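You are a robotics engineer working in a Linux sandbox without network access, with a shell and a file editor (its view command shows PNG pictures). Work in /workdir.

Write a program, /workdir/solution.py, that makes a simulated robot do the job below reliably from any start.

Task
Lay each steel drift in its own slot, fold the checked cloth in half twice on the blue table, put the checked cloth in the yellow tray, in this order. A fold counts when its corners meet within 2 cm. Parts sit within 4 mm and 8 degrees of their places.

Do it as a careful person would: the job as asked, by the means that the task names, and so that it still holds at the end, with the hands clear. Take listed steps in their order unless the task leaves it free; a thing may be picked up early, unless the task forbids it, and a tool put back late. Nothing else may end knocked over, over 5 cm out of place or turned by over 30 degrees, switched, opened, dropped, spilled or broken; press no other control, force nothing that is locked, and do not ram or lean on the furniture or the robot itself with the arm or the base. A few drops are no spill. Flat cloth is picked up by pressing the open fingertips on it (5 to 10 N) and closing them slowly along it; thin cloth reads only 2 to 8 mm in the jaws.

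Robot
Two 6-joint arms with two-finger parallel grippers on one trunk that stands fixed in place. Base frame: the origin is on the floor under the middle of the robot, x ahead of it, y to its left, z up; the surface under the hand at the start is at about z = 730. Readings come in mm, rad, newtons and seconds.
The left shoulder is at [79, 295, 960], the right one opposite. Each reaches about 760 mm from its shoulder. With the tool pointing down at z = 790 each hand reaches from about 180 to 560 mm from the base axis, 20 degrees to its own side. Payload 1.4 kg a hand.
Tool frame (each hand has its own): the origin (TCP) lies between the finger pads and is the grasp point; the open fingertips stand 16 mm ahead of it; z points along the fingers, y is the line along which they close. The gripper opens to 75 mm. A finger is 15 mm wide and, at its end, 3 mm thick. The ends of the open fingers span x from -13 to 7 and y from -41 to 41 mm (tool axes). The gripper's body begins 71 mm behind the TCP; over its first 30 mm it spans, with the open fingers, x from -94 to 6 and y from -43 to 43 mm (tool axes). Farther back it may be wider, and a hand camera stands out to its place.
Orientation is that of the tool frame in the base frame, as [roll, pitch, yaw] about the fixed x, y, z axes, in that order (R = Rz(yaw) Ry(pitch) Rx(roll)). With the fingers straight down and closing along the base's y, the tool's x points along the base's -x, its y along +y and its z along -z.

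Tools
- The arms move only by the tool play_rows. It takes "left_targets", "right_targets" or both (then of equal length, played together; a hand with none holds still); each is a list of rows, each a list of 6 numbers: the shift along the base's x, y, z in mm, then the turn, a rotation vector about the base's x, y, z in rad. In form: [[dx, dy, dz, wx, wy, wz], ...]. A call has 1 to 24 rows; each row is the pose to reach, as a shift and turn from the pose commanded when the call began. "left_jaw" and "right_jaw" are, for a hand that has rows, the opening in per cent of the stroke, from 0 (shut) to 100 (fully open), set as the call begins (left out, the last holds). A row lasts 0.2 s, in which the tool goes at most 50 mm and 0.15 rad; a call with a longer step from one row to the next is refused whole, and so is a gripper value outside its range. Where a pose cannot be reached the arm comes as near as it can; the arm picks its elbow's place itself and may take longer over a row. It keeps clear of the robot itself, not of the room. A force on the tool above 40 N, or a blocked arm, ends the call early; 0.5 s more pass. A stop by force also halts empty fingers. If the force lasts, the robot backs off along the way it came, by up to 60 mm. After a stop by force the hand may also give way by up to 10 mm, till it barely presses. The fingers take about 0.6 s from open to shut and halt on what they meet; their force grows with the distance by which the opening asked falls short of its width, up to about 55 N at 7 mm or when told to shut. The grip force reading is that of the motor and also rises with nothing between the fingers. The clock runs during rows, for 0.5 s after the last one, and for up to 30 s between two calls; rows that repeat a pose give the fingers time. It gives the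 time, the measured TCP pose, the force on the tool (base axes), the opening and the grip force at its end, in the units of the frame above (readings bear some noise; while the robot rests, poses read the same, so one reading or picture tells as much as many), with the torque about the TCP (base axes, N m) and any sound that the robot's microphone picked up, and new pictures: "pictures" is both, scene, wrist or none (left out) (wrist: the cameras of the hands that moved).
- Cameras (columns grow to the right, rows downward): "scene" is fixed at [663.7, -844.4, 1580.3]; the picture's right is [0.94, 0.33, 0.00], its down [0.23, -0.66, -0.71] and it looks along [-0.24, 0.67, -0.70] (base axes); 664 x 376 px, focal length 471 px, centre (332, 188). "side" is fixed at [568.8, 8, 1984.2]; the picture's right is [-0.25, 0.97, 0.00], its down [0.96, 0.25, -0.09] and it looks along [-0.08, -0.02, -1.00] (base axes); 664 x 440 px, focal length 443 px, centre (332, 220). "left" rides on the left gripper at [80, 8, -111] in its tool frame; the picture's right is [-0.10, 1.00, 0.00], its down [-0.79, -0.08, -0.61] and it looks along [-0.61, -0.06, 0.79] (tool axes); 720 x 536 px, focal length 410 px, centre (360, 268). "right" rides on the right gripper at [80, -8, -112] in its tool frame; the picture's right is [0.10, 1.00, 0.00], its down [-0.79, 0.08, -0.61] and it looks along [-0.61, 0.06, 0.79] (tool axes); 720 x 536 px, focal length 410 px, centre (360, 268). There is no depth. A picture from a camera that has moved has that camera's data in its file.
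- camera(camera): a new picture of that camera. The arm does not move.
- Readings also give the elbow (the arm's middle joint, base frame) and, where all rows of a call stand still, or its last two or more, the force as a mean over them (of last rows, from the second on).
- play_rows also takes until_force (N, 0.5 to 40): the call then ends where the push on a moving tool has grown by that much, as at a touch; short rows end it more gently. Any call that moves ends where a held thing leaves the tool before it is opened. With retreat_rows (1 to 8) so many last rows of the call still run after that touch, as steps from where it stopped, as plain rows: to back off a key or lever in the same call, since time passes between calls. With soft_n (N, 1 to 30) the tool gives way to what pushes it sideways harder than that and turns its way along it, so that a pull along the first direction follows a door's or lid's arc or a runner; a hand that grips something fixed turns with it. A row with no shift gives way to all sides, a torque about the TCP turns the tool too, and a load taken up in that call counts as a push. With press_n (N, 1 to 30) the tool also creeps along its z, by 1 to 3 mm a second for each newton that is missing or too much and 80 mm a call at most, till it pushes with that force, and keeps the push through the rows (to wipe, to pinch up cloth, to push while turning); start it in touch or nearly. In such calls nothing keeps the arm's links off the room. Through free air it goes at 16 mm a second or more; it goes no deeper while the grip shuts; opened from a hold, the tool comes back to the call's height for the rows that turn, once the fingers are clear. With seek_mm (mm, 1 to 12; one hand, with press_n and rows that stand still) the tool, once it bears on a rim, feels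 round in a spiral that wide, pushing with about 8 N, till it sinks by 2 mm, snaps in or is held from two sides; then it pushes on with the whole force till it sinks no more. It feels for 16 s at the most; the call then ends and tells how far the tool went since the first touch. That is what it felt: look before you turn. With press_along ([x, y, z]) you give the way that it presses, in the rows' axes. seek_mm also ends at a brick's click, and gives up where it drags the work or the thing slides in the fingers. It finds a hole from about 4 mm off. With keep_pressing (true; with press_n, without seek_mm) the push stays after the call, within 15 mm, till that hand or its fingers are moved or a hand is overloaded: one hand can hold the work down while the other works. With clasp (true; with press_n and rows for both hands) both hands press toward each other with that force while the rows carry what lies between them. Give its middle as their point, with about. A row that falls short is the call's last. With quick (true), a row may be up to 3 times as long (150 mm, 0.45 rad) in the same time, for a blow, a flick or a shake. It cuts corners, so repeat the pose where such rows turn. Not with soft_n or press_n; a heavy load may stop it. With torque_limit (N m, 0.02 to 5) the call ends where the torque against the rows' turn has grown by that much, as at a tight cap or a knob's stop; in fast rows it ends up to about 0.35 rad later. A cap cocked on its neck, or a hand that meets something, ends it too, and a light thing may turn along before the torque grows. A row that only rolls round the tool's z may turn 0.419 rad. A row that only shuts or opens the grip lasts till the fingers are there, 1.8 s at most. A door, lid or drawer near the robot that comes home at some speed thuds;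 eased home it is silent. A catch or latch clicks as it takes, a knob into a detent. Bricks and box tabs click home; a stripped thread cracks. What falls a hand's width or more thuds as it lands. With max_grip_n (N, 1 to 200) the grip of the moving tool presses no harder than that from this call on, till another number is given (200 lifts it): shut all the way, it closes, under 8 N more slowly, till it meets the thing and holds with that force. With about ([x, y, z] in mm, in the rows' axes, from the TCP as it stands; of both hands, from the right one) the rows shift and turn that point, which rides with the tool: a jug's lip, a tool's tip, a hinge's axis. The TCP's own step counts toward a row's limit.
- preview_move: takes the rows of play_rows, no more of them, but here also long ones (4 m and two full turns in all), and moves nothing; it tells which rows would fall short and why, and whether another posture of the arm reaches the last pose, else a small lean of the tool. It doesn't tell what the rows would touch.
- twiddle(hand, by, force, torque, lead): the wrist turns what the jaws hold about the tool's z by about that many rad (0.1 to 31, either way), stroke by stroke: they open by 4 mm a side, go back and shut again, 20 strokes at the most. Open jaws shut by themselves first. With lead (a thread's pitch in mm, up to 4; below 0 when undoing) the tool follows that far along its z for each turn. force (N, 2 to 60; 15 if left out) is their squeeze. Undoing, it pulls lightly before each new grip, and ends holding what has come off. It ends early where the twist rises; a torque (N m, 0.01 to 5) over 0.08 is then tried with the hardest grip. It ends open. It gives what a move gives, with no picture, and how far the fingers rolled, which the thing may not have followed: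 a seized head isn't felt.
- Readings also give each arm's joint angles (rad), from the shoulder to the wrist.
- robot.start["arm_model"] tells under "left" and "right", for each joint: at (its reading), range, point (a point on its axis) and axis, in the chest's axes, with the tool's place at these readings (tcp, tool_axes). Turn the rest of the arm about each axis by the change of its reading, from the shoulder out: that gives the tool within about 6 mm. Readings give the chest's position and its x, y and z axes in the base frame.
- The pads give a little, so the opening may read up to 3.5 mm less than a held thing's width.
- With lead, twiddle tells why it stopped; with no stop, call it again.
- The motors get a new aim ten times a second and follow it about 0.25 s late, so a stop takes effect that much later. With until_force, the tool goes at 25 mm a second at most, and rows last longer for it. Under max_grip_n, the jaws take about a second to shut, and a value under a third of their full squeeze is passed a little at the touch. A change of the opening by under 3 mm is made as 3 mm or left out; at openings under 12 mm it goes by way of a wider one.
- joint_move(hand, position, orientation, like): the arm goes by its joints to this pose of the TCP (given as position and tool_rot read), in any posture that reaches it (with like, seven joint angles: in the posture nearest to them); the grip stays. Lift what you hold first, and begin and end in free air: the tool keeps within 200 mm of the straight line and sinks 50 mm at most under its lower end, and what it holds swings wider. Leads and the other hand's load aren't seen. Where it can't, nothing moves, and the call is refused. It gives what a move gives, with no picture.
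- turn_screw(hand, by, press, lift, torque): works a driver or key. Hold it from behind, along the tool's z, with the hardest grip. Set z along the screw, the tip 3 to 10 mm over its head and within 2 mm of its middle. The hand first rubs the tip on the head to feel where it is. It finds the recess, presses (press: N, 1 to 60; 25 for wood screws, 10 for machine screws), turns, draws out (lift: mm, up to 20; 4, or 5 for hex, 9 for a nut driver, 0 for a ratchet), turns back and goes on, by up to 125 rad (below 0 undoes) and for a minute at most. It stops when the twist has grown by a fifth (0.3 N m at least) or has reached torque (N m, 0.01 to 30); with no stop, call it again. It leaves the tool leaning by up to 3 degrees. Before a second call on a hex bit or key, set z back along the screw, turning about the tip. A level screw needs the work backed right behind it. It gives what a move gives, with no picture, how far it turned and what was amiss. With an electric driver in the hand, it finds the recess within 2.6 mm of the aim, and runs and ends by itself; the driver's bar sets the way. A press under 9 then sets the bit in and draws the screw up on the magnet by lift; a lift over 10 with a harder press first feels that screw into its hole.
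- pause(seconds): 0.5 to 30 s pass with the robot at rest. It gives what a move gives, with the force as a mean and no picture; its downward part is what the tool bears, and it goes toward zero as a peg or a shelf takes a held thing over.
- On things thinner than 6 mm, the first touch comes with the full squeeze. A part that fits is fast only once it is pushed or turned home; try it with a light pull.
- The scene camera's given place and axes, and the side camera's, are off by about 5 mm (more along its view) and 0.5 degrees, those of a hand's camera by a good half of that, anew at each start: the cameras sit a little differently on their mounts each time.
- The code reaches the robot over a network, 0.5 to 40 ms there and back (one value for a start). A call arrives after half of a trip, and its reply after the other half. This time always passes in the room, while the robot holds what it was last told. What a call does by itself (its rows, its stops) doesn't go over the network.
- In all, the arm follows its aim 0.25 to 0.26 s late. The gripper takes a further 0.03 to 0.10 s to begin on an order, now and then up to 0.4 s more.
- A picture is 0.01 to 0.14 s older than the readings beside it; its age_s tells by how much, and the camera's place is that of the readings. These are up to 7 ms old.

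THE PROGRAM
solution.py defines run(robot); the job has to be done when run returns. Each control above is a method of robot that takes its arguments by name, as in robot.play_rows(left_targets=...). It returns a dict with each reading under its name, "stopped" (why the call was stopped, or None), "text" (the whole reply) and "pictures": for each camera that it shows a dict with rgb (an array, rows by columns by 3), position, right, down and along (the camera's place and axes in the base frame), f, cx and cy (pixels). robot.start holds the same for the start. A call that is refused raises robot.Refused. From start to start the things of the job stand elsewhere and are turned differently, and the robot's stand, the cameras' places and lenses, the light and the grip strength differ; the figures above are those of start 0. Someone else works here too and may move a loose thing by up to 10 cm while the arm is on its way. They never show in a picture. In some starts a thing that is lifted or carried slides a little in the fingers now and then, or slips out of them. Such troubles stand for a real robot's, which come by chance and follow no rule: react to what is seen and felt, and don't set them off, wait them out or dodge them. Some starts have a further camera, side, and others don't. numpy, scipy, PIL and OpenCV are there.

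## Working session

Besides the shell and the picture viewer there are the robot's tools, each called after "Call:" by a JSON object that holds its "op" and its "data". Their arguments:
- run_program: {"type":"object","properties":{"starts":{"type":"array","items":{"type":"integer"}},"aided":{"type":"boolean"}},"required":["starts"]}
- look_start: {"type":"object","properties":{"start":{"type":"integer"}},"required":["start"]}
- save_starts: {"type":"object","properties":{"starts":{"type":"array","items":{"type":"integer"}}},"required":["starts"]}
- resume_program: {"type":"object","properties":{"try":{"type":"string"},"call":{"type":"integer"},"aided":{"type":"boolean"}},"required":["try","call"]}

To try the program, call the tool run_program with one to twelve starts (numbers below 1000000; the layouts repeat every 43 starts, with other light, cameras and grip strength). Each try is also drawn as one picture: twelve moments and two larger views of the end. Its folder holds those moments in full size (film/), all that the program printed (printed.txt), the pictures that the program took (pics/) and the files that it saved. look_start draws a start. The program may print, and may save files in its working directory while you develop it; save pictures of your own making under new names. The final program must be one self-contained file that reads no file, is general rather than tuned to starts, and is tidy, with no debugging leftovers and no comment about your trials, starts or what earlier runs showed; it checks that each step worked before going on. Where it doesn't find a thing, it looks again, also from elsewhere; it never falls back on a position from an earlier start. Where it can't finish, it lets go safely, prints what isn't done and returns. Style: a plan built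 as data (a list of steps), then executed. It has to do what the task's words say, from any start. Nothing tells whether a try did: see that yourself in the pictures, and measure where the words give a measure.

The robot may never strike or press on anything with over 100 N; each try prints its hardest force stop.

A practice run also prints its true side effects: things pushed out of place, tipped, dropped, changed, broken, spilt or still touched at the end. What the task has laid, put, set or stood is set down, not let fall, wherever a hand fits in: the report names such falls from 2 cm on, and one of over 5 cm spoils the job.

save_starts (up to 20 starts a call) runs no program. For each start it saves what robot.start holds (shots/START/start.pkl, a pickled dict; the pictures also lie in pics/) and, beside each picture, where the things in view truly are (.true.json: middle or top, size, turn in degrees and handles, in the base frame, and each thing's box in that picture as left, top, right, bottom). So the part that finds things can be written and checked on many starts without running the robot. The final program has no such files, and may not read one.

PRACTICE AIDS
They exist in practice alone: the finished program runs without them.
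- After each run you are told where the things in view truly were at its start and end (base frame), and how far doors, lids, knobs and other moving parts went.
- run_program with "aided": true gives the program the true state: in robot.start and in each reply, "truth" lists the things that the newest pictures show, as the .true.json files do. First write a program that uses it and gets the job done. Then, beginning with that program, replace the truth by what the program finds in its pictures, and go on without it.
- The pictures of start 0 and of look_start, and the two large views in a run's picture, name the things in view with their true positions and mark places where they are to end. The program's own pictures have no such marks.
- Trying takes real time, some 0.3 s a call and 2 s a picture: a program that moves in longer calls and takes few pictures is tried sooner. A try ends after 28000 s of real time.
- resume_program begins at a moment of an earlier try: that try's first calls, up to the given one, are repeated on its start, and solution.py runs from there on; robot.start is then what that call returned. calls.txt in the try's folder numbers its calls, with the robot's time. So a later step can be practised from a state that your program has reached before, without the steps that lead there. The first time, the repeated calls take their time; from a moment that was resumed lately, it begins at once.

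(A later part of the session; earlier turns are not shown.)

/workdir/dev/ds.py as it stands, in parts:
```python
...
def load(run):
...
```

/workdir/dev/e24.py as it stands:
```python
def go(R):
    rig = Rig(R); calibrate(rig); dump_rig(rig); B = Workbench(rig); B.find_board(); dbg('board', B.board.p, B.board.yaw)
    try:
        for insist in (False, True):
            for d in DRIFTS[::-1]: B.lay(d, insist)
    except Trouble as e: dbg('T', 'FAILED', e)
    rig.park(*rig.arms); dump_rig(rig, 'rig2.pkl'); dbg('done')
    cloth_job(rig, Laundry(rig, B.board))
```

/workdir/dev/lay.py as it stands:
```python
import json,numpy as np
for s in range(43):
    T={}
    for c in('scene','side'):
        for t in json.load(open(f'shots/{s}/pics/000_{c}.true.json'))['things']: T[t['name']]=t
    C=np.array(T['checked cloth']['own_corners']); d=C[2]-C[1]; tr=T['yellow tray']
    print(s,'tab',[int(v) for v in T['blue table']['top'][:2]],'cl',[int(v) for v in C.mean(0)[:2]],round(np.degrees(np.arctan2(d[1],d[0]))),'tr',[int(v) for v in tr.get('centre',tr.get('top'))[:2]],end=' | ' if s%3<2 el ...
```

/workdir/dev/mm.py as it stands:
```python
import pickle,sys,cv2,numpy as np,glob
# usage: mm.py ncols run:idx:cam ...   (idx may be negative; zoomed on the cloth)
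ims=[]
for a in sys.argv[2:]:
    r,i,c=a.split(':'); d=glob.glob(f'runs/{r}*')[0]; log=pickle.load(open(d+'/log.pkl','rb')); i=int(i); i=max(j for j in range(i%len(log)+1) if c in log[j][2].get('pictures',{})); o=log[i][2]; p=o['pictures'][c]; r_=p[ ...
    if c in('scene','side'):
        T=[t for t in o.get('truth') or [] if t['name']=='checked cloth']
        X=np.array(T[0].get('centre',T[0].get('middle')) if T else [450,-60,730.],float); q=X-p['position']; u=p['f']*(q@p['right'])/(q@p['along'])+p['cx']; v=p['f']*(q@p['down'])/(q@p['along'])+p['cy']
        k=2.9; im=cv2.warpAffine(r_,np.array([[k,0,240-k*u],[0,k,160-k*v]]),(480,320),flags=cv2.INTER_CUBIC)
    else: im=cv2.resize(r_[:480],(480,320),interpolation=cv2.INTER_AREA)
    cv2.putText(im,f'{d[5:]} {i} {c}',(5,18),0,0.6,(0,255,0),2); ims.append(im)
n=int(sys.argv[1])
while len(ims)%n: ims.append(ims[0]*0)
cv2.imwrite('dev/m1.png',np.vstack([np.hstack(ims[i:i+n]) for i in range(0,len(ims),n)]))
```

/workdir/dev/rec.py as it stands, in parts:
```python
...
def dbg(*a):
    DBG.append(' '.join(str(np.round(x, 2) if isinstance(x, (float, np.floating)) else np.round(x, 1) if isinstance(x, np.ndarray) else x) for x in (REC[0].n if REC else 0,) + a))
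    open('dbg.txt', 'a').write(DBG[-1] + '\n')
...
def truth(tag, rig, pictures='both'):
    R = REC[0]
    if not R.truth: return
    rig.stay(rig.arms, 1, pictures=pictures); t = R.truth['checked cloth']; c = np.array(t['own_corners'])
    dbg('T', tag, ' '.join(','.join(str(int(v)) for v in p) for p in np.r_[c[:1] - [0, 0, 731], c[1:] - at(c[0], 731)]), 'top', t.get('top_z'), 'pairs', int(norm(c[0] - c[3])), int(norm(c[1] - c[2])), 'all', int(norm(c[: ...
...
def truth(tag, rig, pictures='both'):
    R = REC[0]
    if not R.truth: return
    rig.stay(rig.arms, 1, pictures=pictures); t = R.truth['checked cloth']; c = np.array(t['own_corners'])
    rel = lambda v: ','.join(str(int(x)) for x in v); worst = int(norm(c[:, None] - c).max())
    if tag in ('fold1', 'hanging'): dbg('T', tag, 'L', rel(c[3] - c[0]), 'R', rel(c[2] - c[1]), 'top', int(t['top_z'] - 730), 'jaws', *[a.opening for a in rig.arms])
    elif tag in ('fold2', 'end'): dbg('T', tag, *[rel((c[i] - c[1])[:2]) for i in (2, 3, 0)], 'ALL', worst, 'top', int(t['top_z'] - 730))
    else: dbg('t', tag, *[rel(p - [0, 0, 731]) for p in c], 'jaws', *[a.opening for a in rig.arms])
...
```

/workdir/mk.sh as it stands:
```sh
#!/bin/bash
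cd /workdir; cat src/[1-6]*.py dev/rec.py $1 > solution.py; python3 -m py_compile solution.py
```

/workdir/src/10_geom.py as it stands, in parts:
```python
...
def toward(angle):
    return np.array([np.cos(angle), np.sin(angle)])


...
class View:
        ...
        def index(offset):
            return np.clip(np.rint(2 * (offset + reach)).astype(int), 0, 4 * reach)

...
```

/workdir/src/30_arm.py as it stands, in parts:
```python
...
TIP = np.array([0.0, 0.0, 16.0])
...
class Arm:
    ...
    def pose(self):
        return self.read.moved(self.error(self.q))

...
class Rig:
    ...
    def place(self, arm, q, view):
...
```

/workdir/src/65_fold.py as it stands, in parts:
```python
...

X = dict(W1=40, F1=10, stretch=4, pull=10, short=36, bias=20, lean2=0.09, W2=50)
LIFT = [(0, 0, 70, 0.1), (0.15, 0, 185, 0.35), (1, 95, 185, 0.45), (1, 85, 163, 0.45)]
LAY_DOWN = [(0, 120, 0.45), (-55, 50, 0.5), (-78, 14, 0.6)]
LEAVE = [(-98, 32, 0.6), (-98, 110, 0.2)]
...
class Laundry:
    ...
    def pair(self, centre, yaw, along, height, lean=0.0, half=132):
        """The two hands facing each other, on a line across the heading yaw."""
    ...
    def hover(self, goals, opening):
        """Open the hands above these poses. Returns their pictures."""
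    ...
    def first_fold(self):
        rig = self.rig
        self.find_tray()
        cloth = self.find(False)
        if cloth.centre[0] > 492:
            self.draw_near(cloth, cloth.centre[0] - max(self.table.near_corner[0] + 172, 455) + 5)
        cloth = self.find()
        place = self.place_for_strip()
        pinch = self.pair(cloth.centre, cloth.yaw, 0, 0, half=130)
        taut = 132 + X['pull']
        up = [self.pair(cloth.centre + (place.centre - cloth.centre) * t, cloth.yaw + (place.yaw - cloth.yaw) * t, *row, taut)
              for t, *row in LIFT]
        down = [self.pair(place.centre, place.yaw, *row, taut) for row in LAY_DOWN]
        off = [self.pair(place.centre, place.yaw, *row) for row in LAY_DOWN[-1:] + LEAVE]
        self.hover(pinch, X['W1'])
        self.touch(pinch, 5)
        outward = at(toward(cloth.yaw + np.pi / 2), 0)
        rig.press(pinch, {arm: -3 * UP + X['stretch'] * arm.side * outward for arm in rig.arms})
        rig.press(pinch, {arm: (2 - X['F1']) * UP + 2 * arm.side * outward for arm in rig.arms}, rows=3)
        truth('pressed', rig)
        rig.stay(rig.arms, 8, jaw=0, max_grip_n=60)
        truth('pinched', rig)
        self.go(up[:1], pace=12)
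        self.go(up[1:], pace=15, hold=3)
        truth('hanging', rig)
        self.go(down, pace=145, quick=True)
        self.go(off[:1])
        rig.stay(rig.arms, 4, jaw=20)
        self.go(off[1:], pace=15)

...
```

```bash
cd /workdir; cat runs/064*/dbg.txt | head -20; python3 - <<'E'
import pickle,glob,numpy as np
np.set_printoptions(suppress=True,precision=1,linewidth=200)
log=pickle.load(open(glob.glob('runs/064*')[0]+'/log.pkl','rb'))
for i,(n,k,o) in enumerate(log[:50]):
    if n!='play_rows' or i<24: continue
    print(i,len(k.get('left_targets',k.get('right_targets'))),{a:b for a,b in k.items() if 'targets' not in a},np.array(o['left_position']),np.array(o['right_position']),np.array(o['left_ft_force']),np.array(o['right_ft_force']),o['left_gripper_width'],o['right_gripper_width'],o['stopped'])
E
```

```text
26 board [590.6 284.2 746. ] -0.01
7 tray [ 436.9 -359.8] 0.06 [220.7 223.2] 1.01 | [ 435.2 -359.8] 0.06 [217.5 222.8] 1.01
28 cloth [455.3 -41.5] 0.12 [318.7 315.5] 1.01 | [455.1 -41.6] 0.12 [318.4 310.7] 1.01
28 place 486.0 [380 160] -0.0
39 t pressed 274,98,0 316,-218,0 629,-176,0 587,139,0 jaws 39.8 39.8
41 t pinched 301,104,0 334,-214,0 622,-173,0 568,142,0 jaws 3.1 2.7
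44 T hanging L 57,-72,-23 R 14,-17,0 top 172 jaws 2.0 0.3
50 T fold1 L 58,-89,20 R 18,-14,0 top 50 jaws 19.7 20.4
60 cloth [397.  229.3] 0.48 [116.  296.5] 0.94 | [398.4 228.7] 0.48 [107.9 295.1] 0.91
60 release left 0 0.25
71 scoop left shift -7.05 middle 14.07 jaw 2.4 2.0 2.0 left 0.0
72 t scooped 369,334,86 439,103,0 458,89,0 420,304,34 jaws 2.0 74.5
74 t landed 475,145,30 439,99,0 456,85,0 472,241,17 jaws 1.7 74.5
78 T fold2 18,-15 46,138 66,40 ALL 156 top 54
85 tray [ 436.8 -359.8] 0.06 [220.5 223.1] 1.01 | [ 435.4 -359.7] 0.06 [217.8 222.7] 1.01
95 cloth [450.1 149.3] 0.2 [129.7 168.6] 0.98 | [461.1 131.4] 0.08 [118.  128.8] 1.04
95 T FAILED Trouble("a pose is out of the right arm's reach")
Traceback (most recent call last):
  File "solution.py", line 1657, in cloth_job
    step(); rig.park(*rig.arms); truth(tag, rig); dump_rig(rig, f'rig{i + 3}.pkl')
24 8 {'right_jaw': 100.0} [238.8 344.8 931.9] [ 396.8 -162.7  943.2] [ 0.8 -0.6 -0.3] [-2.1 -0.4 -1. ] 75.1 75.1 None
25 1 {'pictures': 'wrist'} [238.8 344.8 931.9] [ 396.9 -162.5  943.3] [ 0.7 -0.5  0.5] [-1.3 -1.  -1.1] 75.1 75.1 None
26 8 {} [238.7 344.9 931.8] [ 245.9 -338.   929.9] [ 0.9 -0.7 -0.3] [ 0.6 -0.1  2. ] 75.1 75.1 None
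27 1 {} [239.4 345.3 929.6] [ 245.1 -336.6  931. ] [-0.1 -1.   0.5] [0.6 0.2 0.6] 75.1 75.1 None
29 12 {'left_jaw': 53.333333333333336, 'max_grip_n': 200} [426.6 112.8 815.7] [ 245.  -336.2  930.9] [-1.9  0.5  1. ] [ 0.3 -0.4  0.7] 40.1 75.1 None
30 1 {'pictures': 'wrist'} [426.6 112.9 815.8] [ 245.  -336.2  930.9] [-1.3  1.   0.4] [ 1.1 -0.2  0.3] 40.1 75.1 None
31 15 {'right_jaw': 53.333333333333336, 'max_grip_n': 200} [426.7 112.6 815.8] [ 468.1 -194.5  809.6] [-0.4  0.7  0. ] [-2.8 -0.1  0.2] 40.1 40.1 None
32 1 {'pictures': 'wrist'} [426.8 112.5 815.9] [ 467.9 -194.2  809.3] [-1.5  0.   0.9] [-1.  -0.9  0. ] 40.1 40.1 None
33 6 {} [427.4  84.9 760.9] [ 463.5 -168.8  758.2] [-0.1 -0.4  0.5] [-0.6 -0.8  0.5] 40.1 40.1 None
34 2 {} [428.3  87.3 760.5] [ 463.4 -168.8  758.1] [-0.6  0.9  0.3] [ 0.1 -1.2  1.1] 40.1 40.1 None
35 2 {} [429.8  84.5 761.9] [ 463.4 -168.8  758.1] [-2.8  0.4  0.9] [ 0.3 -0.7  0.7] 40.1 40.1 None
36 6 {} [427.1  88.  751.1] [ 459.9 -170.5  747.6] [-1.8  1.   8.4] [-1.1 -0.6  6.2] 39.8 39.8 None
37 5 {} [428.   91.8 750.5] [ 463.6 -178.7  746.9] [-0.9 -2.7  7.9] [-0.4  2.2  6.7] 39.8 40.1 None
38 4 {} [427.6  90.9 749.4] [ 462.9 -177.8  746.3] [-0.9 -1.5 12.8] [-1.9  0.1 10.2] 39.8 40.1 None
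39 1 {'pictures': 'both'} [427.6  90.8 749.5] [ 463.  -177.9  746.3] [-0.2 -0.5 13.3] [-2.1  0.1 12.1] 39.8 39.8 None
40 8 {'left_jaw': 0.0, 'right_jaw': 0.0, 'max_grip_n': 60} [427.7  89.5 749.8] [ 463.3 -174.8  746.4] [ 1.2 -1.5 12.2] [-1.1  1.6 12.4] 3.1 2.7 None
41 1 {'pictures': 'both'} [427.7  89.5 749.8] [ 463.3 -174.8  746.4] [ 0.5 -1.5 11.7] [-1.8  1.1 12.5] 3.1 2.7 None
42 10 {} [427.5  91.1 821.9] [ 463.6 -178.4  814.2] [ 0.9 -3.  -0.1] [1.3 2.1 0.4] 2.0 2.0 None
43 24 {} [444.5 306.9 914.3] [451.8  18.1 907.7] [ 0.6 -0.2  0.2] [ 1.3  0.2 -0.3] 2.0 0.3 stopped in row 24 (right hand): the held thing left the tool; the commanded pose is now the measured one
44 1 {'pictures': 'both'} [443.6 306.  914. ] [452.   17.7 907.4] [-0.5  0.1  0.2] [ 0.7 -0.6 -0.2] 2.0 0.3 None
45 3 {'quick': True} [287.9 314.3 768.8] [281.1  16.3 755.4] [-0.4 -0.1  0.6] [-0.1 -0.3  0.9] 1.7 0.3 None
46 1 {} [285.9 305.2 766.2] [285.9  23.8 753.4] [-0.7 -0.5  0.2] [-1.  -1.3  0.5] 1.7 0.3 None
47 4 {'left_jaw': 26.666666666666668, 'right_jaw': 26.666666666666668} [286.4 305.6 766.6] [286.   23.7 753.7] [-0.1 -0.9  0.2] [-0.7 -1.3  0.3] 19.7 20.4 None
48 10 {} [269.2 298.1 861. ] [270.6  24.7 855.5] [ 0.   0.1 -0.3] [ 0.3 -0.8 -0.1] 19.7 20.4 None
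49 14 {} [239.4 345.5 928.4] [ 244.1 -334.8  931.3] [-0.8  0.2  0.5] [1.5 1.1 0.3] 19.7 20.4 None
```

```bash
cd /workdir; grep -l "left the tool" runs/*/printed.txt | tr '\n' ' '; echo; grep -h "left the tool" runs/*/printed.txt | cut -c1-70 | head -30; ls runs/064_start1; cat runs/064_start1/calls.txt | tail -3; ls -la --time-style=full-iso runs/025_start*/log.pkl runs/06[34]*/log.pkl | cut -c30-
```

```text
runs/020_start0/printed.txt runs/021_start21/printed.txt runs/022_start12/printed.txt runs/022_start37/printed.txt runs/024_start32/printed.txt runs/025_start1/printed.txt runs/048_start0/printed.txt runs/049_start12/printed.txt runs/059_start1/printed.txt runs/064_start1/printed.txt 
  STOP 74 stopped in row 3 (left hand): the held thing left the tool; 
  STOP 126 stopped in row 7 (left hand): the held thing left the tool;
  STOP 63 stopped in row 4 (left hand): the held thing left the tool; 
  STOP 79 stopped in row 4 (left hand): the held thing left the tool; 
  STOP 63 stopped in row 4 (left hand): the held thing left the tool; 
  STOP 112 stopped in row 4 (left hand): the held thing left the tool;
  STOP 149 stopped in row 4 (left hand): the held thing left the tool;
  STOP 188 stopped in row 1 (left hand): the held thing left the tool;
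  STOP 23 stopped in row 5 (right hand): the held thing left the tool;
  STOP 29 stopped in row 1 (left hand): the held thing left the tool; 
  STOP 12 stopped in row 7 (right hand): the held thing left the tool;
  STOP 27 stopped in row 8 (right hand): the held thing left the tool;
  STOP 43 stopped in row 24 (right hand): the held thing left the tool
calls.txt
dbg.txt
film
film.png
log.pkl
pics
printed.txt
rig3.pkl
rig4.pkl
solution.py
239 395.4 s play_rows
240 396.2 s play_rows
241 396.2 s camera
8831 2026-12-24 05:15:03.201709211 +0000 runs/025_start0/log.pkl
6854 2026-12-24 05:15:13.309708757 +0000 runs/025_start1/log.pkl
6387 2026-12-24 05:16:08.765706266 +0000 runs/025_start12/log.pkl
1518 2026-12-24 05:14:52.557709689 +0000 runs/025_start14/log.pkl
5374 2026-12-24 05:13:47.617712605 +0000 runs/025_start15/log.pkl
3622 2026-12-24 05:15:23.737708289 +0000 runs/025_start20/log.pkl
0848 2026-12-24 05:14:26.469710860 +0000 runs/025_start3/log.pkl
4773 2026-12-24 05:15:57.629706767 +0000 runs/025_start37/log.pkl
7552 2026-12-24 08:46:45.913138746 +0000 runs/063_start1/log.pkl
3848 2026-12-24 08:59:34.617104225 +0000 runs/064_start1/log.pkl
```

```bash
cd /workdir; python3 dev/mm.py 3 064:39:right 064:41:right 064:44:right 064:39:left 064:41:left 064:44:left
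```

```text
(no output)
```

View /workdir/dev/m1.png

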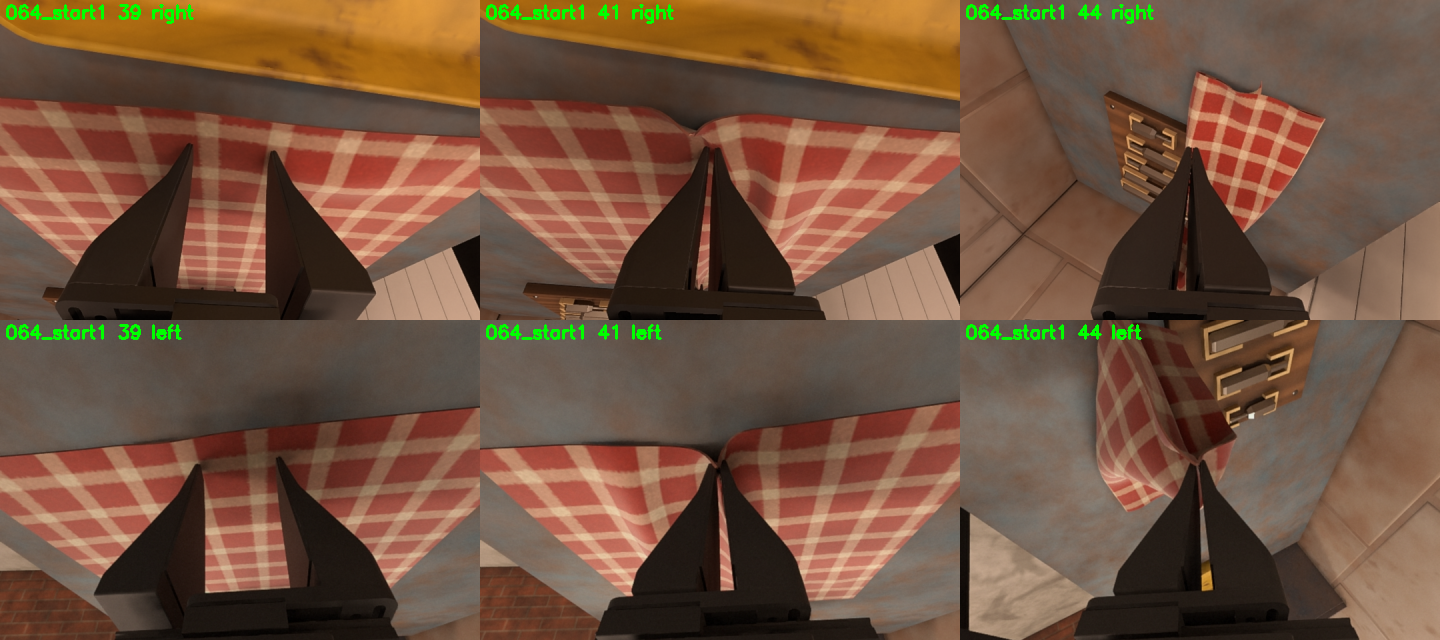

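```bash
cd /workdir; python3 -c "import mujoco" 2>&1 | tail -1; python3 - <<'E'
import re
s=open('src/65_fold.py').read()
s=s.replace("pull=10,","pull=2,")
old=s[s.index("        pinch = self.pair(cloth.centre, cloth.yaw, 0, 0, half=130)"):s.index("        self.hover(pinch, X['W1'])")]
s=s.replace(old,"        pinch = self.pair(cloth.centre, cloth.yaw, 0, 0, half=126)\n")
s=s.replace("""        truth('pinched', rig)
""","""        truth('pinched', rig)
        taut = (rig.left.pose(TIP) - rig.right.pose(TIP)) @ outward / 2 + X['pull']
        dbg('taut', taut, *[(arm.pose(TIP)[:2] - cloth.centre) @ toward(cloth.yaw) for arm in rig.arms])
        up = [self.pair(cloth.centre + (place.centre - cloth.centre) * t, cloth.yaw + (place.yaw - cloth.yaw) * t, *row, taut)
              for t, *row in LIFT]
        down = [self.pair(place.centre, place.yaw, *row, taut) for row in LAY_DOWN]
        off = [self.pair(place.centre, place.yaw, *row, taut - 3) for row in LAY_DOWN[-1:] + LEAVE]
""")
open('src/65_fold.py','w').write(s)
E
./mk.sh dev/e24.py; python3 dev/lay.py | head -50
```

```text
0 tab [545, -15] cl [494, -94] 8 tr [422, -390] | 1 tab [545, 35] cl [487, -34] 7 tr [429, -353] | 2 tab [595, -15] cl [518, -72] 8 tr [495, -387]
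3 tab [545, 35] cl [437, -30] 9 tr [479, -329] | 4 tab [595, 35] cl [516, -30] 11 tr [560, -338] | 5 tab [545, -15] cl [521, -91] 6 tr [504, -377]
6 tab [545, -15] cl [487, -84] 7 tr [534, -403] | 7 tab [545, 35] cl [450, -38] 3 tr [461, -355] | 8 tab [595, 35] cl [564, -28] 2 tr [587, -342]
9 tab [545, 35] cl [487, -34] 7 tr [568, -346] | 10 tab [595, -15] cl [537, -84] 7 tr [522, -403] | 11 tab [595, 35] cl [548, -40] 8 tr [542, -329]
12 tab [595, -15] cl [603, -86] 4 tr [562, -370] | 13 tab [595, 35] cl [537, -34] 7 tr [587, -355] | 14 tab [495, 35] cl [443, -48] 8 tr [374, -344]
15 tab [595, -65] cl [576, -138] 5 tr [439, -448] | 16 tab [595, 35] cl [506, -25] 10 tr [613, -318] | 17 tab [495, 35] cl [480, -16] 5 tr [390, -348]
18 tab [495, -15] cl [437, -84] 7 tr [510, -387] | 19 tab [495, 35] cl [476, -14] 14 tr [377, -344] | 20 tab [545, 85] cl [487, 15] 7 tr [602, -293]
21 tab [495, 35] cl [437, -34] 7 tr [471, -320] | 22 tab [545, -15] cl [487, -84] 7 tr [464, -406] | 23 tab [545, -65] cl [466, -125] 0 tr [386, -449]
24 tab [545, -15] cl [468, -83] 9 tr [429, -382] | 25 tab [545, -15] cl [494, -92] 8 tr [483, -386] | 26 tab [545, -15] cl [487, -84] 7 tr [488, -407]
27 tab [495, 35] cl [437, -34] 7 tr [396, -344] | 28 tab [545, -15] cl [473, -68] 4 tr [530, -381] | 29 tab [545, -15] cl [470, -66] 6 tr [483, -405]
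30 tab [545, -15] cl [487, -84] 7 tr [502, -407] | 31 tab [545, -15] cl [487, -84] 7 tr [557, -367] | 32 tab [595, -65] cl [487, -137] 7 tr [566, -421]
33 tab [595, 85] cl [588, 33] -1 tr [474, -305] | 34 tab [495, 85] cl [428, 27] 7 tr [400, -293] | 35 tab [545, 85] cl [467, 6] 8 tr [529, -282]
36 tab [595, 35] cl [519, -25] 5 tr [511, -344] | 37 tab [495, 35] cl [404, -37] 8 tr [476, -342] | 38 tab [545, 85] cl [471, 20] 7 tr [444, -292]
39 tab [595, 35] cl [582, -30] 6 tr [592, -336] | 40 tab [595, -15] cl [537, -84] 7 tr [541, -387] | 41 tab [545, -15] cl [487, -84] 7 tr [427, -397]
42 tab [545, 35] cl [467, -45] 7 tr [509, -340] | 
```

```bash
cd /workdir; python3 -c "import mujoco; print(mujoco.__version__)" 2>&1 | tail -2
```

```text
3.10.0
```

Call:
{"op": "run_program", "data": {"starts": [1,4,7,12,14,18,23,32], "aided": true}}

```text
start 1: the program ran to its end; ended at 405 s after 235 calls; force stops 0; side effects: wiper is still touched; picture: runs/065_start1/film.png
truly, at the start (base frame, mm): long drift middle [380.0, 444.0, 738.0], turned -85.0 degrees; medium drift middle [303.0, 175.0, 738.0], turned 106.0 degrees; short drift middle [384.0, 268.0, 738.0], turned -103.0 degrees; stubby drift middle [452.0, 263.0, 738.0], turned 90.0 degrees; tiny drift middle [380.0, 159.0, 738.0], turned 161.0 degrees; checked cloth middle [485.0, -35.0, 731.0], its own corners [[312.0, 103.0, 731.0], [350.0, -210.0, 731.0], [662.0, -173.0, 731.0], [625.0, 141.0, 731.0]], 100% lying open; blue table top [545.0, 35.0, 730.0], turned -90.0 degrees; yellow tray top [429.0, -353.0, 734.0], turned -86.0 degrees; yellow tray middle [429.0, -353.0, 745.0], turned -86.0 degrees
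truly, at the end (base frame, mm): long drift middle [579.0, 385.0, 754.0], turned 180.0 degrees; medium drift middle [579.0, 339.0, 754.0], turned -180.0 degrees; short drift middle [579.0, 289.0, 754.0], turned -1.0 degrees; stubby drift middle [579.0, 243.0, 754.0], turned 0.0 degrees; tiny drift middle [580.0, 195.0, 754.0], turned 179.0 degrees; checked cloth middle [354.0, 77.0, 737.0], its own corners [[388.0, 12.0, 744.0], [382.0, -8.0, 731.0], [413.0, -24.0, 731.0], [416.0, 3.0, 743.0]], 27% lying open; blue table top [545.0, 35.0, 730.0], turned -90.0 degrees; yellow tray top [429.0, -353.0, 734.0], turned -86.0 degrees; yellow tray middle [429.0, -353.0, 745.0], turned -86.0 degrees
205 T hanging L 19,-20,-19 R 15,-14,-9 top 174 jaws 2.4 2.0
211 T fold1 L 33,-10,0 R 34,-11,0 top 24 jaws 20.4 20.1
231 scoop left shift -1.86 middle 15.63 jaw 20.1 14.3 2.4 left 0.0
235 T FAILED Trouble("a pose is out of the left arm's reach")

start 4: the program ran to its end; ended at 482 s after 267 calls; force stops 0; side effects: wiper is still touched; picture: runs/065_start4/film.png
truly, at the start (base frame, mm): long drift middle [403.0, 308.0, 738.0], turned -96.0 degrees; medium drift middle [344.0, 189.0, 738.0], turned 101.0 degrees; short drift middle [450.0, 251.0, 738.0], turned -94.0 degrees; stubby drift middle [485.0, 403.0, 738.0], turned 163.0 degrees; tiny drift middle [427.0, 147.0, 738.0], turned -100.0 degrees; checked cloth middle [515.0, -30.0, 731.0], its own corners [[333.0, 96.0, 731.0], [392.0, -214.0, 731.0], [700.0, -156.0, 731.0], [642.0, 154.0, 731.0]], 100% lying open; blue table top [595.0, 35.0, 730.0], turned -90.0 degrees; yellow tray top [560.0, -338.0, 734.0], turned -94.0 degrees
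truly, at the end (base frame, mm): long drift middle [629.0, 386.0, 754.0], turned 0.0 degrees; medium drift middle [629.0, 338.0, 754.0], turned -180.0 degrees; short drift middle [629.0, 290.0, 754.0], turned 0.0 degrees; stubby drift middle [629.0, 241.0, 754.0], turned 180.0 degrees; tiny drift middle [629.0, 193.0, 754.0], turned 0.0 degrees; checked cloth middle [385.0, 163.0, 735.0], its own corners [[422.0, 330.0, 731.0], [462.0, 22.0, 731.0], [459.0, -5.0, 731.0], [470.0, 313.0, 731.0]], 52% lying open; blue table top [595.0, 35.0, 730.0], turned -90.0 degrees; yellow tray top [560.0, -338.0, 734.0], turned -94.0 degrees; yellow tray middle [560.0, -338.0, 745.0], turned -94.0 degrees
  STOP 261 stopped in row 4 (left hand): the held thing left the tool; the commanded pose is now the measured one
236 T hanging L 38,-34,-23 R 5,-30,18 top 174 jaws 2.9 2.4
242 T fold1 L 44,-28,0 R -6,-29,0 top 34 jaws 19.8 19.6
262 scoop left shift -4.06 middle 12.18 jaw 9.2 0.0 0.0 left 0.32
267 T FAILED Trouble("a pose is out of the left arm's reach")

start 7: the program ran to its end; ended at 444 s after 251 calls; force stops 0; side effects: none; picture: runs/065_start7/film.png
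truly, at the start (base frame, mm): long drift middle [369.0, 307.0, 738.0], turned -93.0 degrees; medium drift middle [327.0, 388.0, 738.0], turned 93.0 degrees; short drift middle [294.0, 167.0, 738.0], turned -71.0 degrees; stubby drift middle [411.0, 354.0, 738.0], turned 89.0 degrees; tiny drift middle [372.0, 166.0, 738.0], turned 68.0 degrees; checked cloth middle [448.0, -38.0, 731.0], its own corners [[283.0, 110.0, 731.0], [303.0, -205.0, 731.0], [616.0, -186.0, 731.0], [598.0, 129.0, 731.0]], 100% lying open; blue table top [545.0, 35.0, 730.0], turned -90.0 degrees; yellow tray top [461.0, -355.0, 734.0], turned -92.0 degrees; yellow tray middle [461.0, -355.0, 745.0], turned -92.0 degrees
truly, at the end (base frame, mm): long drift middle [579.0, 386.0, 754.0], turned 0.0 degrees; medium drift middle [579.0, 337.0, 754.0], turned 0.0 degrees; short drift middle [579.0, 290.0, 754.0], turned -1.0 degrees; stubby drift middle [579.0, 242.0, 754.0], turned 0.0 degrees; tiny drift middle [579.0, 195.0, 754.0], turned 0.0 degrees; checked cloth middle [467.0, -293.0, 748.0], its own corners [[382.0, -147.0, 754.0], [457.0, -242.0, 764.0], [508.0, -290.0, 741.0], [575.0, -219.0, 733.0]], 38% lying open; blue table top [545.0, 35.0, 730.0], turned -90.0 degrees; yellow tray top [461.0, -355.0, 734.0], turned -92.0 degrees; yellow tray middle [461.0, -355.0, 745.0], turned -92.0 degrees
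truly, parts that move: top tool chest drawer slides from 0 (shut) to 375 (open) mm: 0 at the start, 0 to 0 on the way, 0 at the end
  STOP 176 stopped in row 7 (left hand): the held thing left the tool; the commanded pose is now the measured one
179 T hanging L 268,2,-3 R 0,-3,7 top 177 jaws 0.0 2.4
185 T fold1 L 258,15,10 R 0,-19,-3 top 42 jaws 19.9 19.6
206 scoop left shift -6.37 middle 17.49 jaw 25.5 4.2 2.4 left 0.38
214 T fold2 10,41 75,114 -157,93 ALL 233 top 42
243 scoop right shift -23.65 middle 10.34 jaw 12.2 11.5 2.1 left 0.0
251 T end 51,-48 118,23 -75,95 ALL 207 top 44

start 12: the program ran to its end; ended at 456 s after 228 calls; force stops 0; side effects: wiper is still touched; picture: runs/065_start12/film.png
truly, at the start (base frame, mm): long drift middle [437.0, 168.0, 738.0], turned -92.0 degrees; medium drift middle [354.0, 342.0, 738.0], turned -85.0 degrees; short drift middle [444.0, 367.0, 738.0], turned -108.0 degrees; stubby drift middle [500.0, 348.0, 738.0], turned 96.0 degrees; tiny drift middle [512.0, 120.0, 738.0], turned -132.0 degrees; checked cloth middle [602.0, -88.0, 731.0], its own corners [[433.0, 55.0, 731.0], [459.0, -252.0, 731.0], [774.0, -231.0, 731.0], [747.0, 83.0, 731.0]], 100% lying open; blue table top [595.0, -15.0, 730.0], turned -90.0 degrees; yellow tray top [562.0, -370.0, 734.0], turned -92.0 degrees; yellow tray middle [562.0, -370.0, 745.0], turned -92.0 degrees
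truly, at the end (base frame, mm): long drift middle [629.0, 336.0, 754.0], turned 0.0 degrees; medium drift middle [629.0, 287.0, 754.0], turned 180.0 degrees; short drift middle [629.0, 240.0, 754.0], turned 180.0 degrees; stubby drift middle [629.0, 192.0, 754.0], turned 0.0 degrees; tiny drift middle [629.0, 145.0, 754.0], turned 0.0 degrees; checked cloth middle [402.0, 91.0, 738.0], its own corners [[439.0, 29.0, 746.0], [453.0, 3.0, 731.0], [461.0, -16.0, 732.0], [466.0, 18.0, 734.0]], 28% lying open; blue table top [595.0, -15.0, 730.0], turned -90.0 degrees; yellow tray top [562.0, -370.0, 734.0], turned -92.0 degrees; yellow tray middle [562.0, -370.0, 745.0], turned -92.0 degrees
truly, parts that move: door turns from 0 (shut) to 100 (open) degrees: 0 at the start, 0 to 0 on the way, 0 at the end
198 T hanging L 38,-27,-25 R 12,-19,16 top 176 jaws 2.1 2.1
204 T fold1 L 32,-15,0 R 13,-17,1 top 35 jaws 20.1 20.1
224 scoop left shift -7.44 middle 15.28 jaw 16.5 6.9 2.7 left 0.0
228 T FAILED Trouble("a pose is out of the left arm's reach")

start 14: the program ran to its end; ended at 369 s after 227 calls; force stops 0; side effects: none; picture: runs/065_start14/film.png
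truly, at the start (base frame, mm): long drift middle [292.0, 326.0, 738.0], turned -84.0 degrees; medium drift middle [240.0, 157.0, 738.0], turned -91.0 degrees; short drift middle [402.0, 254.0, 738.0], turned -83.0 degrees; stubby drift middle [400.0, 408.0, 738.0], turned 25.0 degrees; tiny drift middle [241.0, 299.0, 738.0], turned 101.0 degrees; checked cloth middle [441.0, -49.0, 731.0], its own corners [[266.0, 87.0, 731.0], [308.0, -225.0, 731.0], [619.0, -184.0, 731.0], [579.0, 128.0, 731.0]], 100% lying open; blue table top [495.0, 35.0, 730.0], turned -90.0 degrees; yellow tray top [374.0, -344.0, 734.0], turned -95.0 degrees; yellow tray middle [374.0, -344.0, 745.0], turned -95.0 degrees
truly, at the end (base frame, mm): long drift middle [529.0, 386.0, 754.0], turned 0.0 degrees; medium drift middle [529.0, 338.0, 754.0], turned 0.0 degrees; short drift middle [529.0, 290.0, 754.0], turned 0.0 degrees; stubby drift middle [529.0, 242.0, 754.0], turned 0.0 degrees; tiny drift middle [529.0, 194.0, 754.0], turned 0.0 degrees; checked cloth middle [396.0, 119.0, 743.0], its own corners [[445.0, 93.0, 740.0], [247.0, 125.0, 734.0], [548.0, 95.0, 731.0], [462.0, 73.0, 732.0]], 29% lying open; blue table top [495.0, 35.0, 730.0], turned -90.0 degrees; yellow tray top [374.0, -344.0, 734.0], turned -95.0 degrees; yellow tray middle [374.0, -344.0, 745.0], turned -95.0 degrees
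  STOP 172 stopped in row 6 (right hand): the held thing left the tool; the commanded pose is now the measured one
175 T hanging L -36,-31,-48 R 296,-92,0 top 177 jaws 2.4 0.0
181 T fold1 L 30,-1,-15 R 306,-38,0 top 29 jaws 20.4 20.1
203 scoop left shift -22.58 middle 10.48 jaw 3.6 3.6 3.3 left 0.0
210 T fold2 301,-30 215,-52 198,-32 ALL 302 top 49
227 T FAILED Trouble("a pose is out of the right arm's reach")

start 18: the program ran to its end; ended at 415 s after 245 calls; force stops 0; side effects: wiper is still touched; picture: runs/065_start18/film.png
truly, at the start (base frame, mm): long drift middle [311.0, 294.0, 738.0], turned -90.0 degrees; medium drift middle [255.0, 202.0, 738.0], turned -70.0 degrees; short drift middle [381.0, 116.0, 738.0], turned -168.0 degrees; stubby drift middle [380.0, 366.0, 738.0], turned -115.0 degrees; tiny drift middle [371.0, 185.0, 738.0], turned -135.0 degrees; checked cloth middle [435.0, -85.0, 731.0], its own corners [[262.0, 53.0, 731.0], [300.0, -260.0, 731.0], [612.0, -223.0, 731.0], [574.0, 91.0, 731.0]], 100% lying open; blue table top [495.0, -15.0, 730.0], turned -90.0 degrees; yellow tray top [510.0, -387.0, 734.0], turned -85.0 degrees
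truly, at the end (base frame, mm): long drift middle [529.0, 335.0, 754.0], turned 0.0 degrees; medium drift middle [529.0, 289.0, 754.0], turned 0.0 degrees; short drift middle [529.0, 240.0, 754.0], turned 179.0 degrees; stubby drift middle [529.0, 192.0, 754.0], turned 180.0 degrees; tiny drift middle [529.0, 144.0, 754.0], turned 0.0 degrees; checked cloth middle [388.0, -67.0, 766.0], its own corners [[299.0, -84.0, 731.0], [407.0, -76.0, 775.0], [419.0, -134.0, 772.0], [486.0, 26.0, 731.0]], 19% lying open; blue table top [495.0, -15.0, 730.0], turned -90.0 degrees; yellow tray top [510.0, -387.0, 734.0], turned -85.0 degrees; yellow tray middle [510.0, -387.0, 745.0], turned -85.0 degrees
  STOP 213 stopped in row 7 (left hand): the held thing left the tool; the commanded pose is now the measured one
216 T hanging L 284,5,-5 R -50,-34,10 top 180 jaws 0.0 2.6
222 T fold1 L 266,38,7 R -11,-80,-21 top 42 jaws 20.0 19.6
244 scoop right shift -0.19 middle 19.88 jaw 28.9 13.7 3.3 left 0.0
245 T FAILED Trouble("a pose is out of the right arm's reach")

start 23: the program ran to its end; ended at 235 s after 144 calls; force stops 0; side effects: none; picture: runs/065_start23/film.png
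truly, at the start (base frame, mm): long drift middle [360.0, 180.0, 738.0], turned -90.0 degrees; medium drift middle [297.0, 245.0, 738.0], turned -87.0 degrees; short drift middle [424.0, 143.0, 738.0], turned -79.0 degrees; stubby drift middle [431.0, 285.0, 738.0], turned 161.0 degrees; tiny drift middle [359.0, 59.0, 738.0], turned -2.0 degrees; checked cloth middle [464.0, -125.0, 731.0], its own corners [[308.0, 32.0, 731.0], [310.0, -284.0, 731.0], [623.0, -283.0, 731.0], [623.0, 33.0, 731.0]], 100% lying open; blue table top [545.0, -65.0, 730.0], turned -90.0 degrees; yellow tray top [386.0, -449.0, 734.0], turned -91.0 degrees
truly, at the end (base frame, mm): long drift middle [579.0, 286.0, 754.0], turned 0.0 degrees; medium drift middle [579.0, 239.0, 754.0], turned 0.0 degrees; short drift middle [579.0, 189.0, 754.0], turned -1.0 degrees; stubby drift middle [579.0, 141.0, 754.0], turned -179.0 degrees; tiny drift middle [579.0, 93.0, 754.0], turned 0.0 degrees; checked cloth middle [464.0, -125.0, 731.0], its own corners [[308.0, 32.0, 731.0], [310.0, -284.0, 731.0], [623.0, -283.0, 731.0], [623.0, 33.0, 731.0]], 100% lying open; blue table top [545.0, -65.0, 730.0], turned -90.0 degrees; yellow tray top [386.0, -449.0, 734.0], turned -91.0 degrees; yellow tray middle [386.0, -449.0, 745.0], turned -91.0 degrees
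144 T FAILED error("OpenCV(4.12.0) /io/opencv/modules/imgproc/src/linefit.cpp:50: error: (-215:Assertion failed) count > 0 in function 'fitLine2D_wods'\n")

start 32: the program ran to its end; ended at 441 s after 255 calls; force stops 0; side effects: wiper is still touched; picture: runs/065_start32/film.png
truly, at the start (base frame, mm): long drift middle [406.0, 164.0, 738.0], turned -97.0 degrees; medium drift middle [332.0, 238.0, 738.0], turned 65.0 degrees; short drift middle [466.0, 117.0, 738.0], turned 96.0 degrees; stubby drift middle [489.0, 288.0, 738.0], turned -65.0 degrees; tiny drift middle [514.0, 145.0, 738.0], turned -92.0 degrees; checked cloth middle [485.0, -137.0, 731.0], its own corners [[312.0, 2.0, 731.0], [349.0, -312.0, 731.0], [661.0, -276.0, 731.0], [626.0, 38.0, 731.0]], 100% lying open; blue table top [595.0, -65.0, 730.0], turned -90.0 degrees; yellow tray top [566.0, -421.0, 734.0], turned -89.0 degrees
truly, at the end (base frame, mm): long drift middle [630.0, 286.0, 754.0], turned 0.0 degrees; medium drift middle [629.0, 238.0, 754.0], turned 0.0 degrees; short drift middle [629.0, 190.0, 754.0], turned 180.0 degrees; stubby drift middle [629.0, 142.0, 754.0], turned 1.0 degrees; tiny drift middle [629.0, 93.0, 754.0], turned 0.0 degrees; checked cloth middle [445.0, -8.0, 743.0], its own corners [[373.0, -90.0, 741.0], [426.0, -5.0, 732.0], [479.0, -72.0, 757.0], [583.0, 51.0, 735.0]], 26% lying open; blue table top [595.0, -65.0, 730.0], turned -90.0 degrees; yellow tray top [566.0, -421.0, 734.0], turned -89.0 degrees; yellow tray middle [566.0, -421.0, 745.0], turned -89.0 degrees
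truly, parts that move: door turns from 0 (shut) to 100 (open) degrees: 0 at the start, 0 to 0 on the way, 0 at the end
  STOP 44 stopped in row 9 (left hand): the held thing left the tool; the commanded pose is now the measured one
230 T hanging L 237,103,-11 R 42,-71,3 top 174 jaws 0.8 2.7
236 T fold1 L 220,132,-5 R 22,-87,20 top 53 jaws 19.7 19.7
255 T FAILED Trouble("a pose is out of the left arm's reach")
```

```bash
cd /workdir; for s in 1 4 7 12 14 18 32; do echo "== $s"; grep -E " (cloth|place|taut|t pressed|t pinched) " runs/065_start$s/dbg.txt | head -5 | cut -c1-130; done; cat dev/zz.py
```

```text
== 1
190 cloth [458.3 -40. ] 0.12 [318.9 314.9] 1.01 | [458.1 -40.2] 0.12 [318.4 309.9] 1.02
190 place 486.0 [380 160] -0.0
199 t pressed 277,102,0 317,-214,0 631,-174,0 589,141,0 jaws 39.8 40.1
201 t pinched 297,100,0 342,-216,0 610,-177,0 571,139,0 jaws 2.4 2.4
201 taut 132.37 0.06 -0.32
== 4
219 cloth [484.4 -34.6] 0.19 [318.2 313.6] 1.01 | [484.4 -35.3] 0.19 [317.8 309.1] 1.01
219 place 505.21 [410 160] -0.0
230 t pressed 299,95,0 362,-218,0 673,-155,0 609,156,0 jaws 39.8 40.0
232 t pinched 324,98,0 385,-215,0 642,-170,0 595,145,0 jaws 2.9 2.6
232 taut 132.24 1.34 -1.26
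== 7
163 cloth [446.9 -32.6] 0.06 [318.8 310.2] 1.01 | [446.8 -33.1] 0.05 [318.6 306. ] 1.01
163 place 486.55 [380 160] -0.0
173 t pressed 285,113,0 303,-205,0 618,-187,0 601,130,0 jaws 39.9 39.9
175 t pinched 315,113,0 325,-204,0 591,-203,0 593,116,0 jaws 0.0 2.4
175 taut 135.36 -2.82 -0.06
== 12
181 cloth [478.8 -86.4] 0.1 [320.9 312.5] 1.01 | [479.  -88.4] 0.1 [320.9 308.6] 1.01
181 place 498.17 [400 160] -0.0
192 t pressed 321,55,0 352,-260,0 666,-232,0 636,85,0 jaws 39.9 39.9
194 t pinched 346,60,0 370,-258,0 634,-240,0 617,78,0 jaws 3.0 2.1
194 taut 132.13 0.85 -1.87
== 14
160 cloth [438.6 -42.7] 0.13 [318.4 310.5] 1.01 | [438.6 -43.5] 0.13 [318.  304.3] 1.01
160 place 496.28 [350 120] -0.0
169 t pressed 268,88,0 308,-225,0 622,-187,0 581,128,0 jaws 39.9 39.9
171 t pinched 307,100,0 328,-218,0 615,-185,0 566,130,0 jaws 2.7 0.0
171 taut 135.43 0.57 -2.3
== 18
199 cloth [438.5 -80.5] 0.11 [320.2 314.3] 0.99 | [438.7 -81.8] 0.11 [319.2 307. ] 0.99
199 place 494.35 [350 120] -0.0
210 t pressed 262,51,0 302,-265,0 616,-225,0 575,90,0 jaws 40.0 40.0
212 t pinched 277,52,0 326,-263,0 585,-246,0 584,71,0 jaws 0.0 3.0
212 taut 134.48 -4.02 0.63
== 32
213 cloth [ 488.  -132.6] 0.11 [320.7 311.7] 1.01 | [ 487.9 -133.8] 0.11 [320.2 306.9] 1.02
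213 place 517.34 [420 150] -0.0
224 t pressed 313,4,0 348,-312,0 662,-277,0 627,39,0 jaws 39.8 40.0
226 t pinched 317,-4,0 374,-318,0 625,-299,0 626,20,0 jaws 1.1 2.9
226 taut 133.89 0.55 -1.54
import pickle,cv2,numpy as np,sys,glob
# usage: zz.py ncols run:idx:cam ...  (zoom on the fingertips)
ims=[]
for a in sys.argv[2:]:
    r,i,c=a.split(':'); d=glob.glob(f'runs/{r}*')[0]; log=pickle.load(open(d+'/log.pkl','rb')); i=int(i)
    while c not in log[i][2].get('pictures',{}): i-=1
    im=cv2.resize(log[i][2]['pictures'][c]['rgb'][60:345,170:550,::-1],(380,285),interpolation=cv2.INTER_CUBIC)
    cv2.putText(im,f'{r} {i}',(5,18),0,0.6,(0,255,0),2); ims.append(im)
n=int(sys.argv[1])
while len(ims)%n: ims.append(ims[0]*0)
cv2.imwrite('dev/m1.png',np.vstack([np.hstack(ims[i:i+n]) for i in range(0,len(ims),n)]))
```

```bash
cd /workdir; python3 dev/zz.py 4 065_start1:199:left 065_start1:201:left 065_start7:173:left 065_start7:175:left 065_start14:169:right 065_start14:171:right 065_start18:210:left 065_start18:212:left 065_start4:230:left 065_start4:232:left 065_start4:230:right 065_start4:232:right
```

```text
(no output)
```

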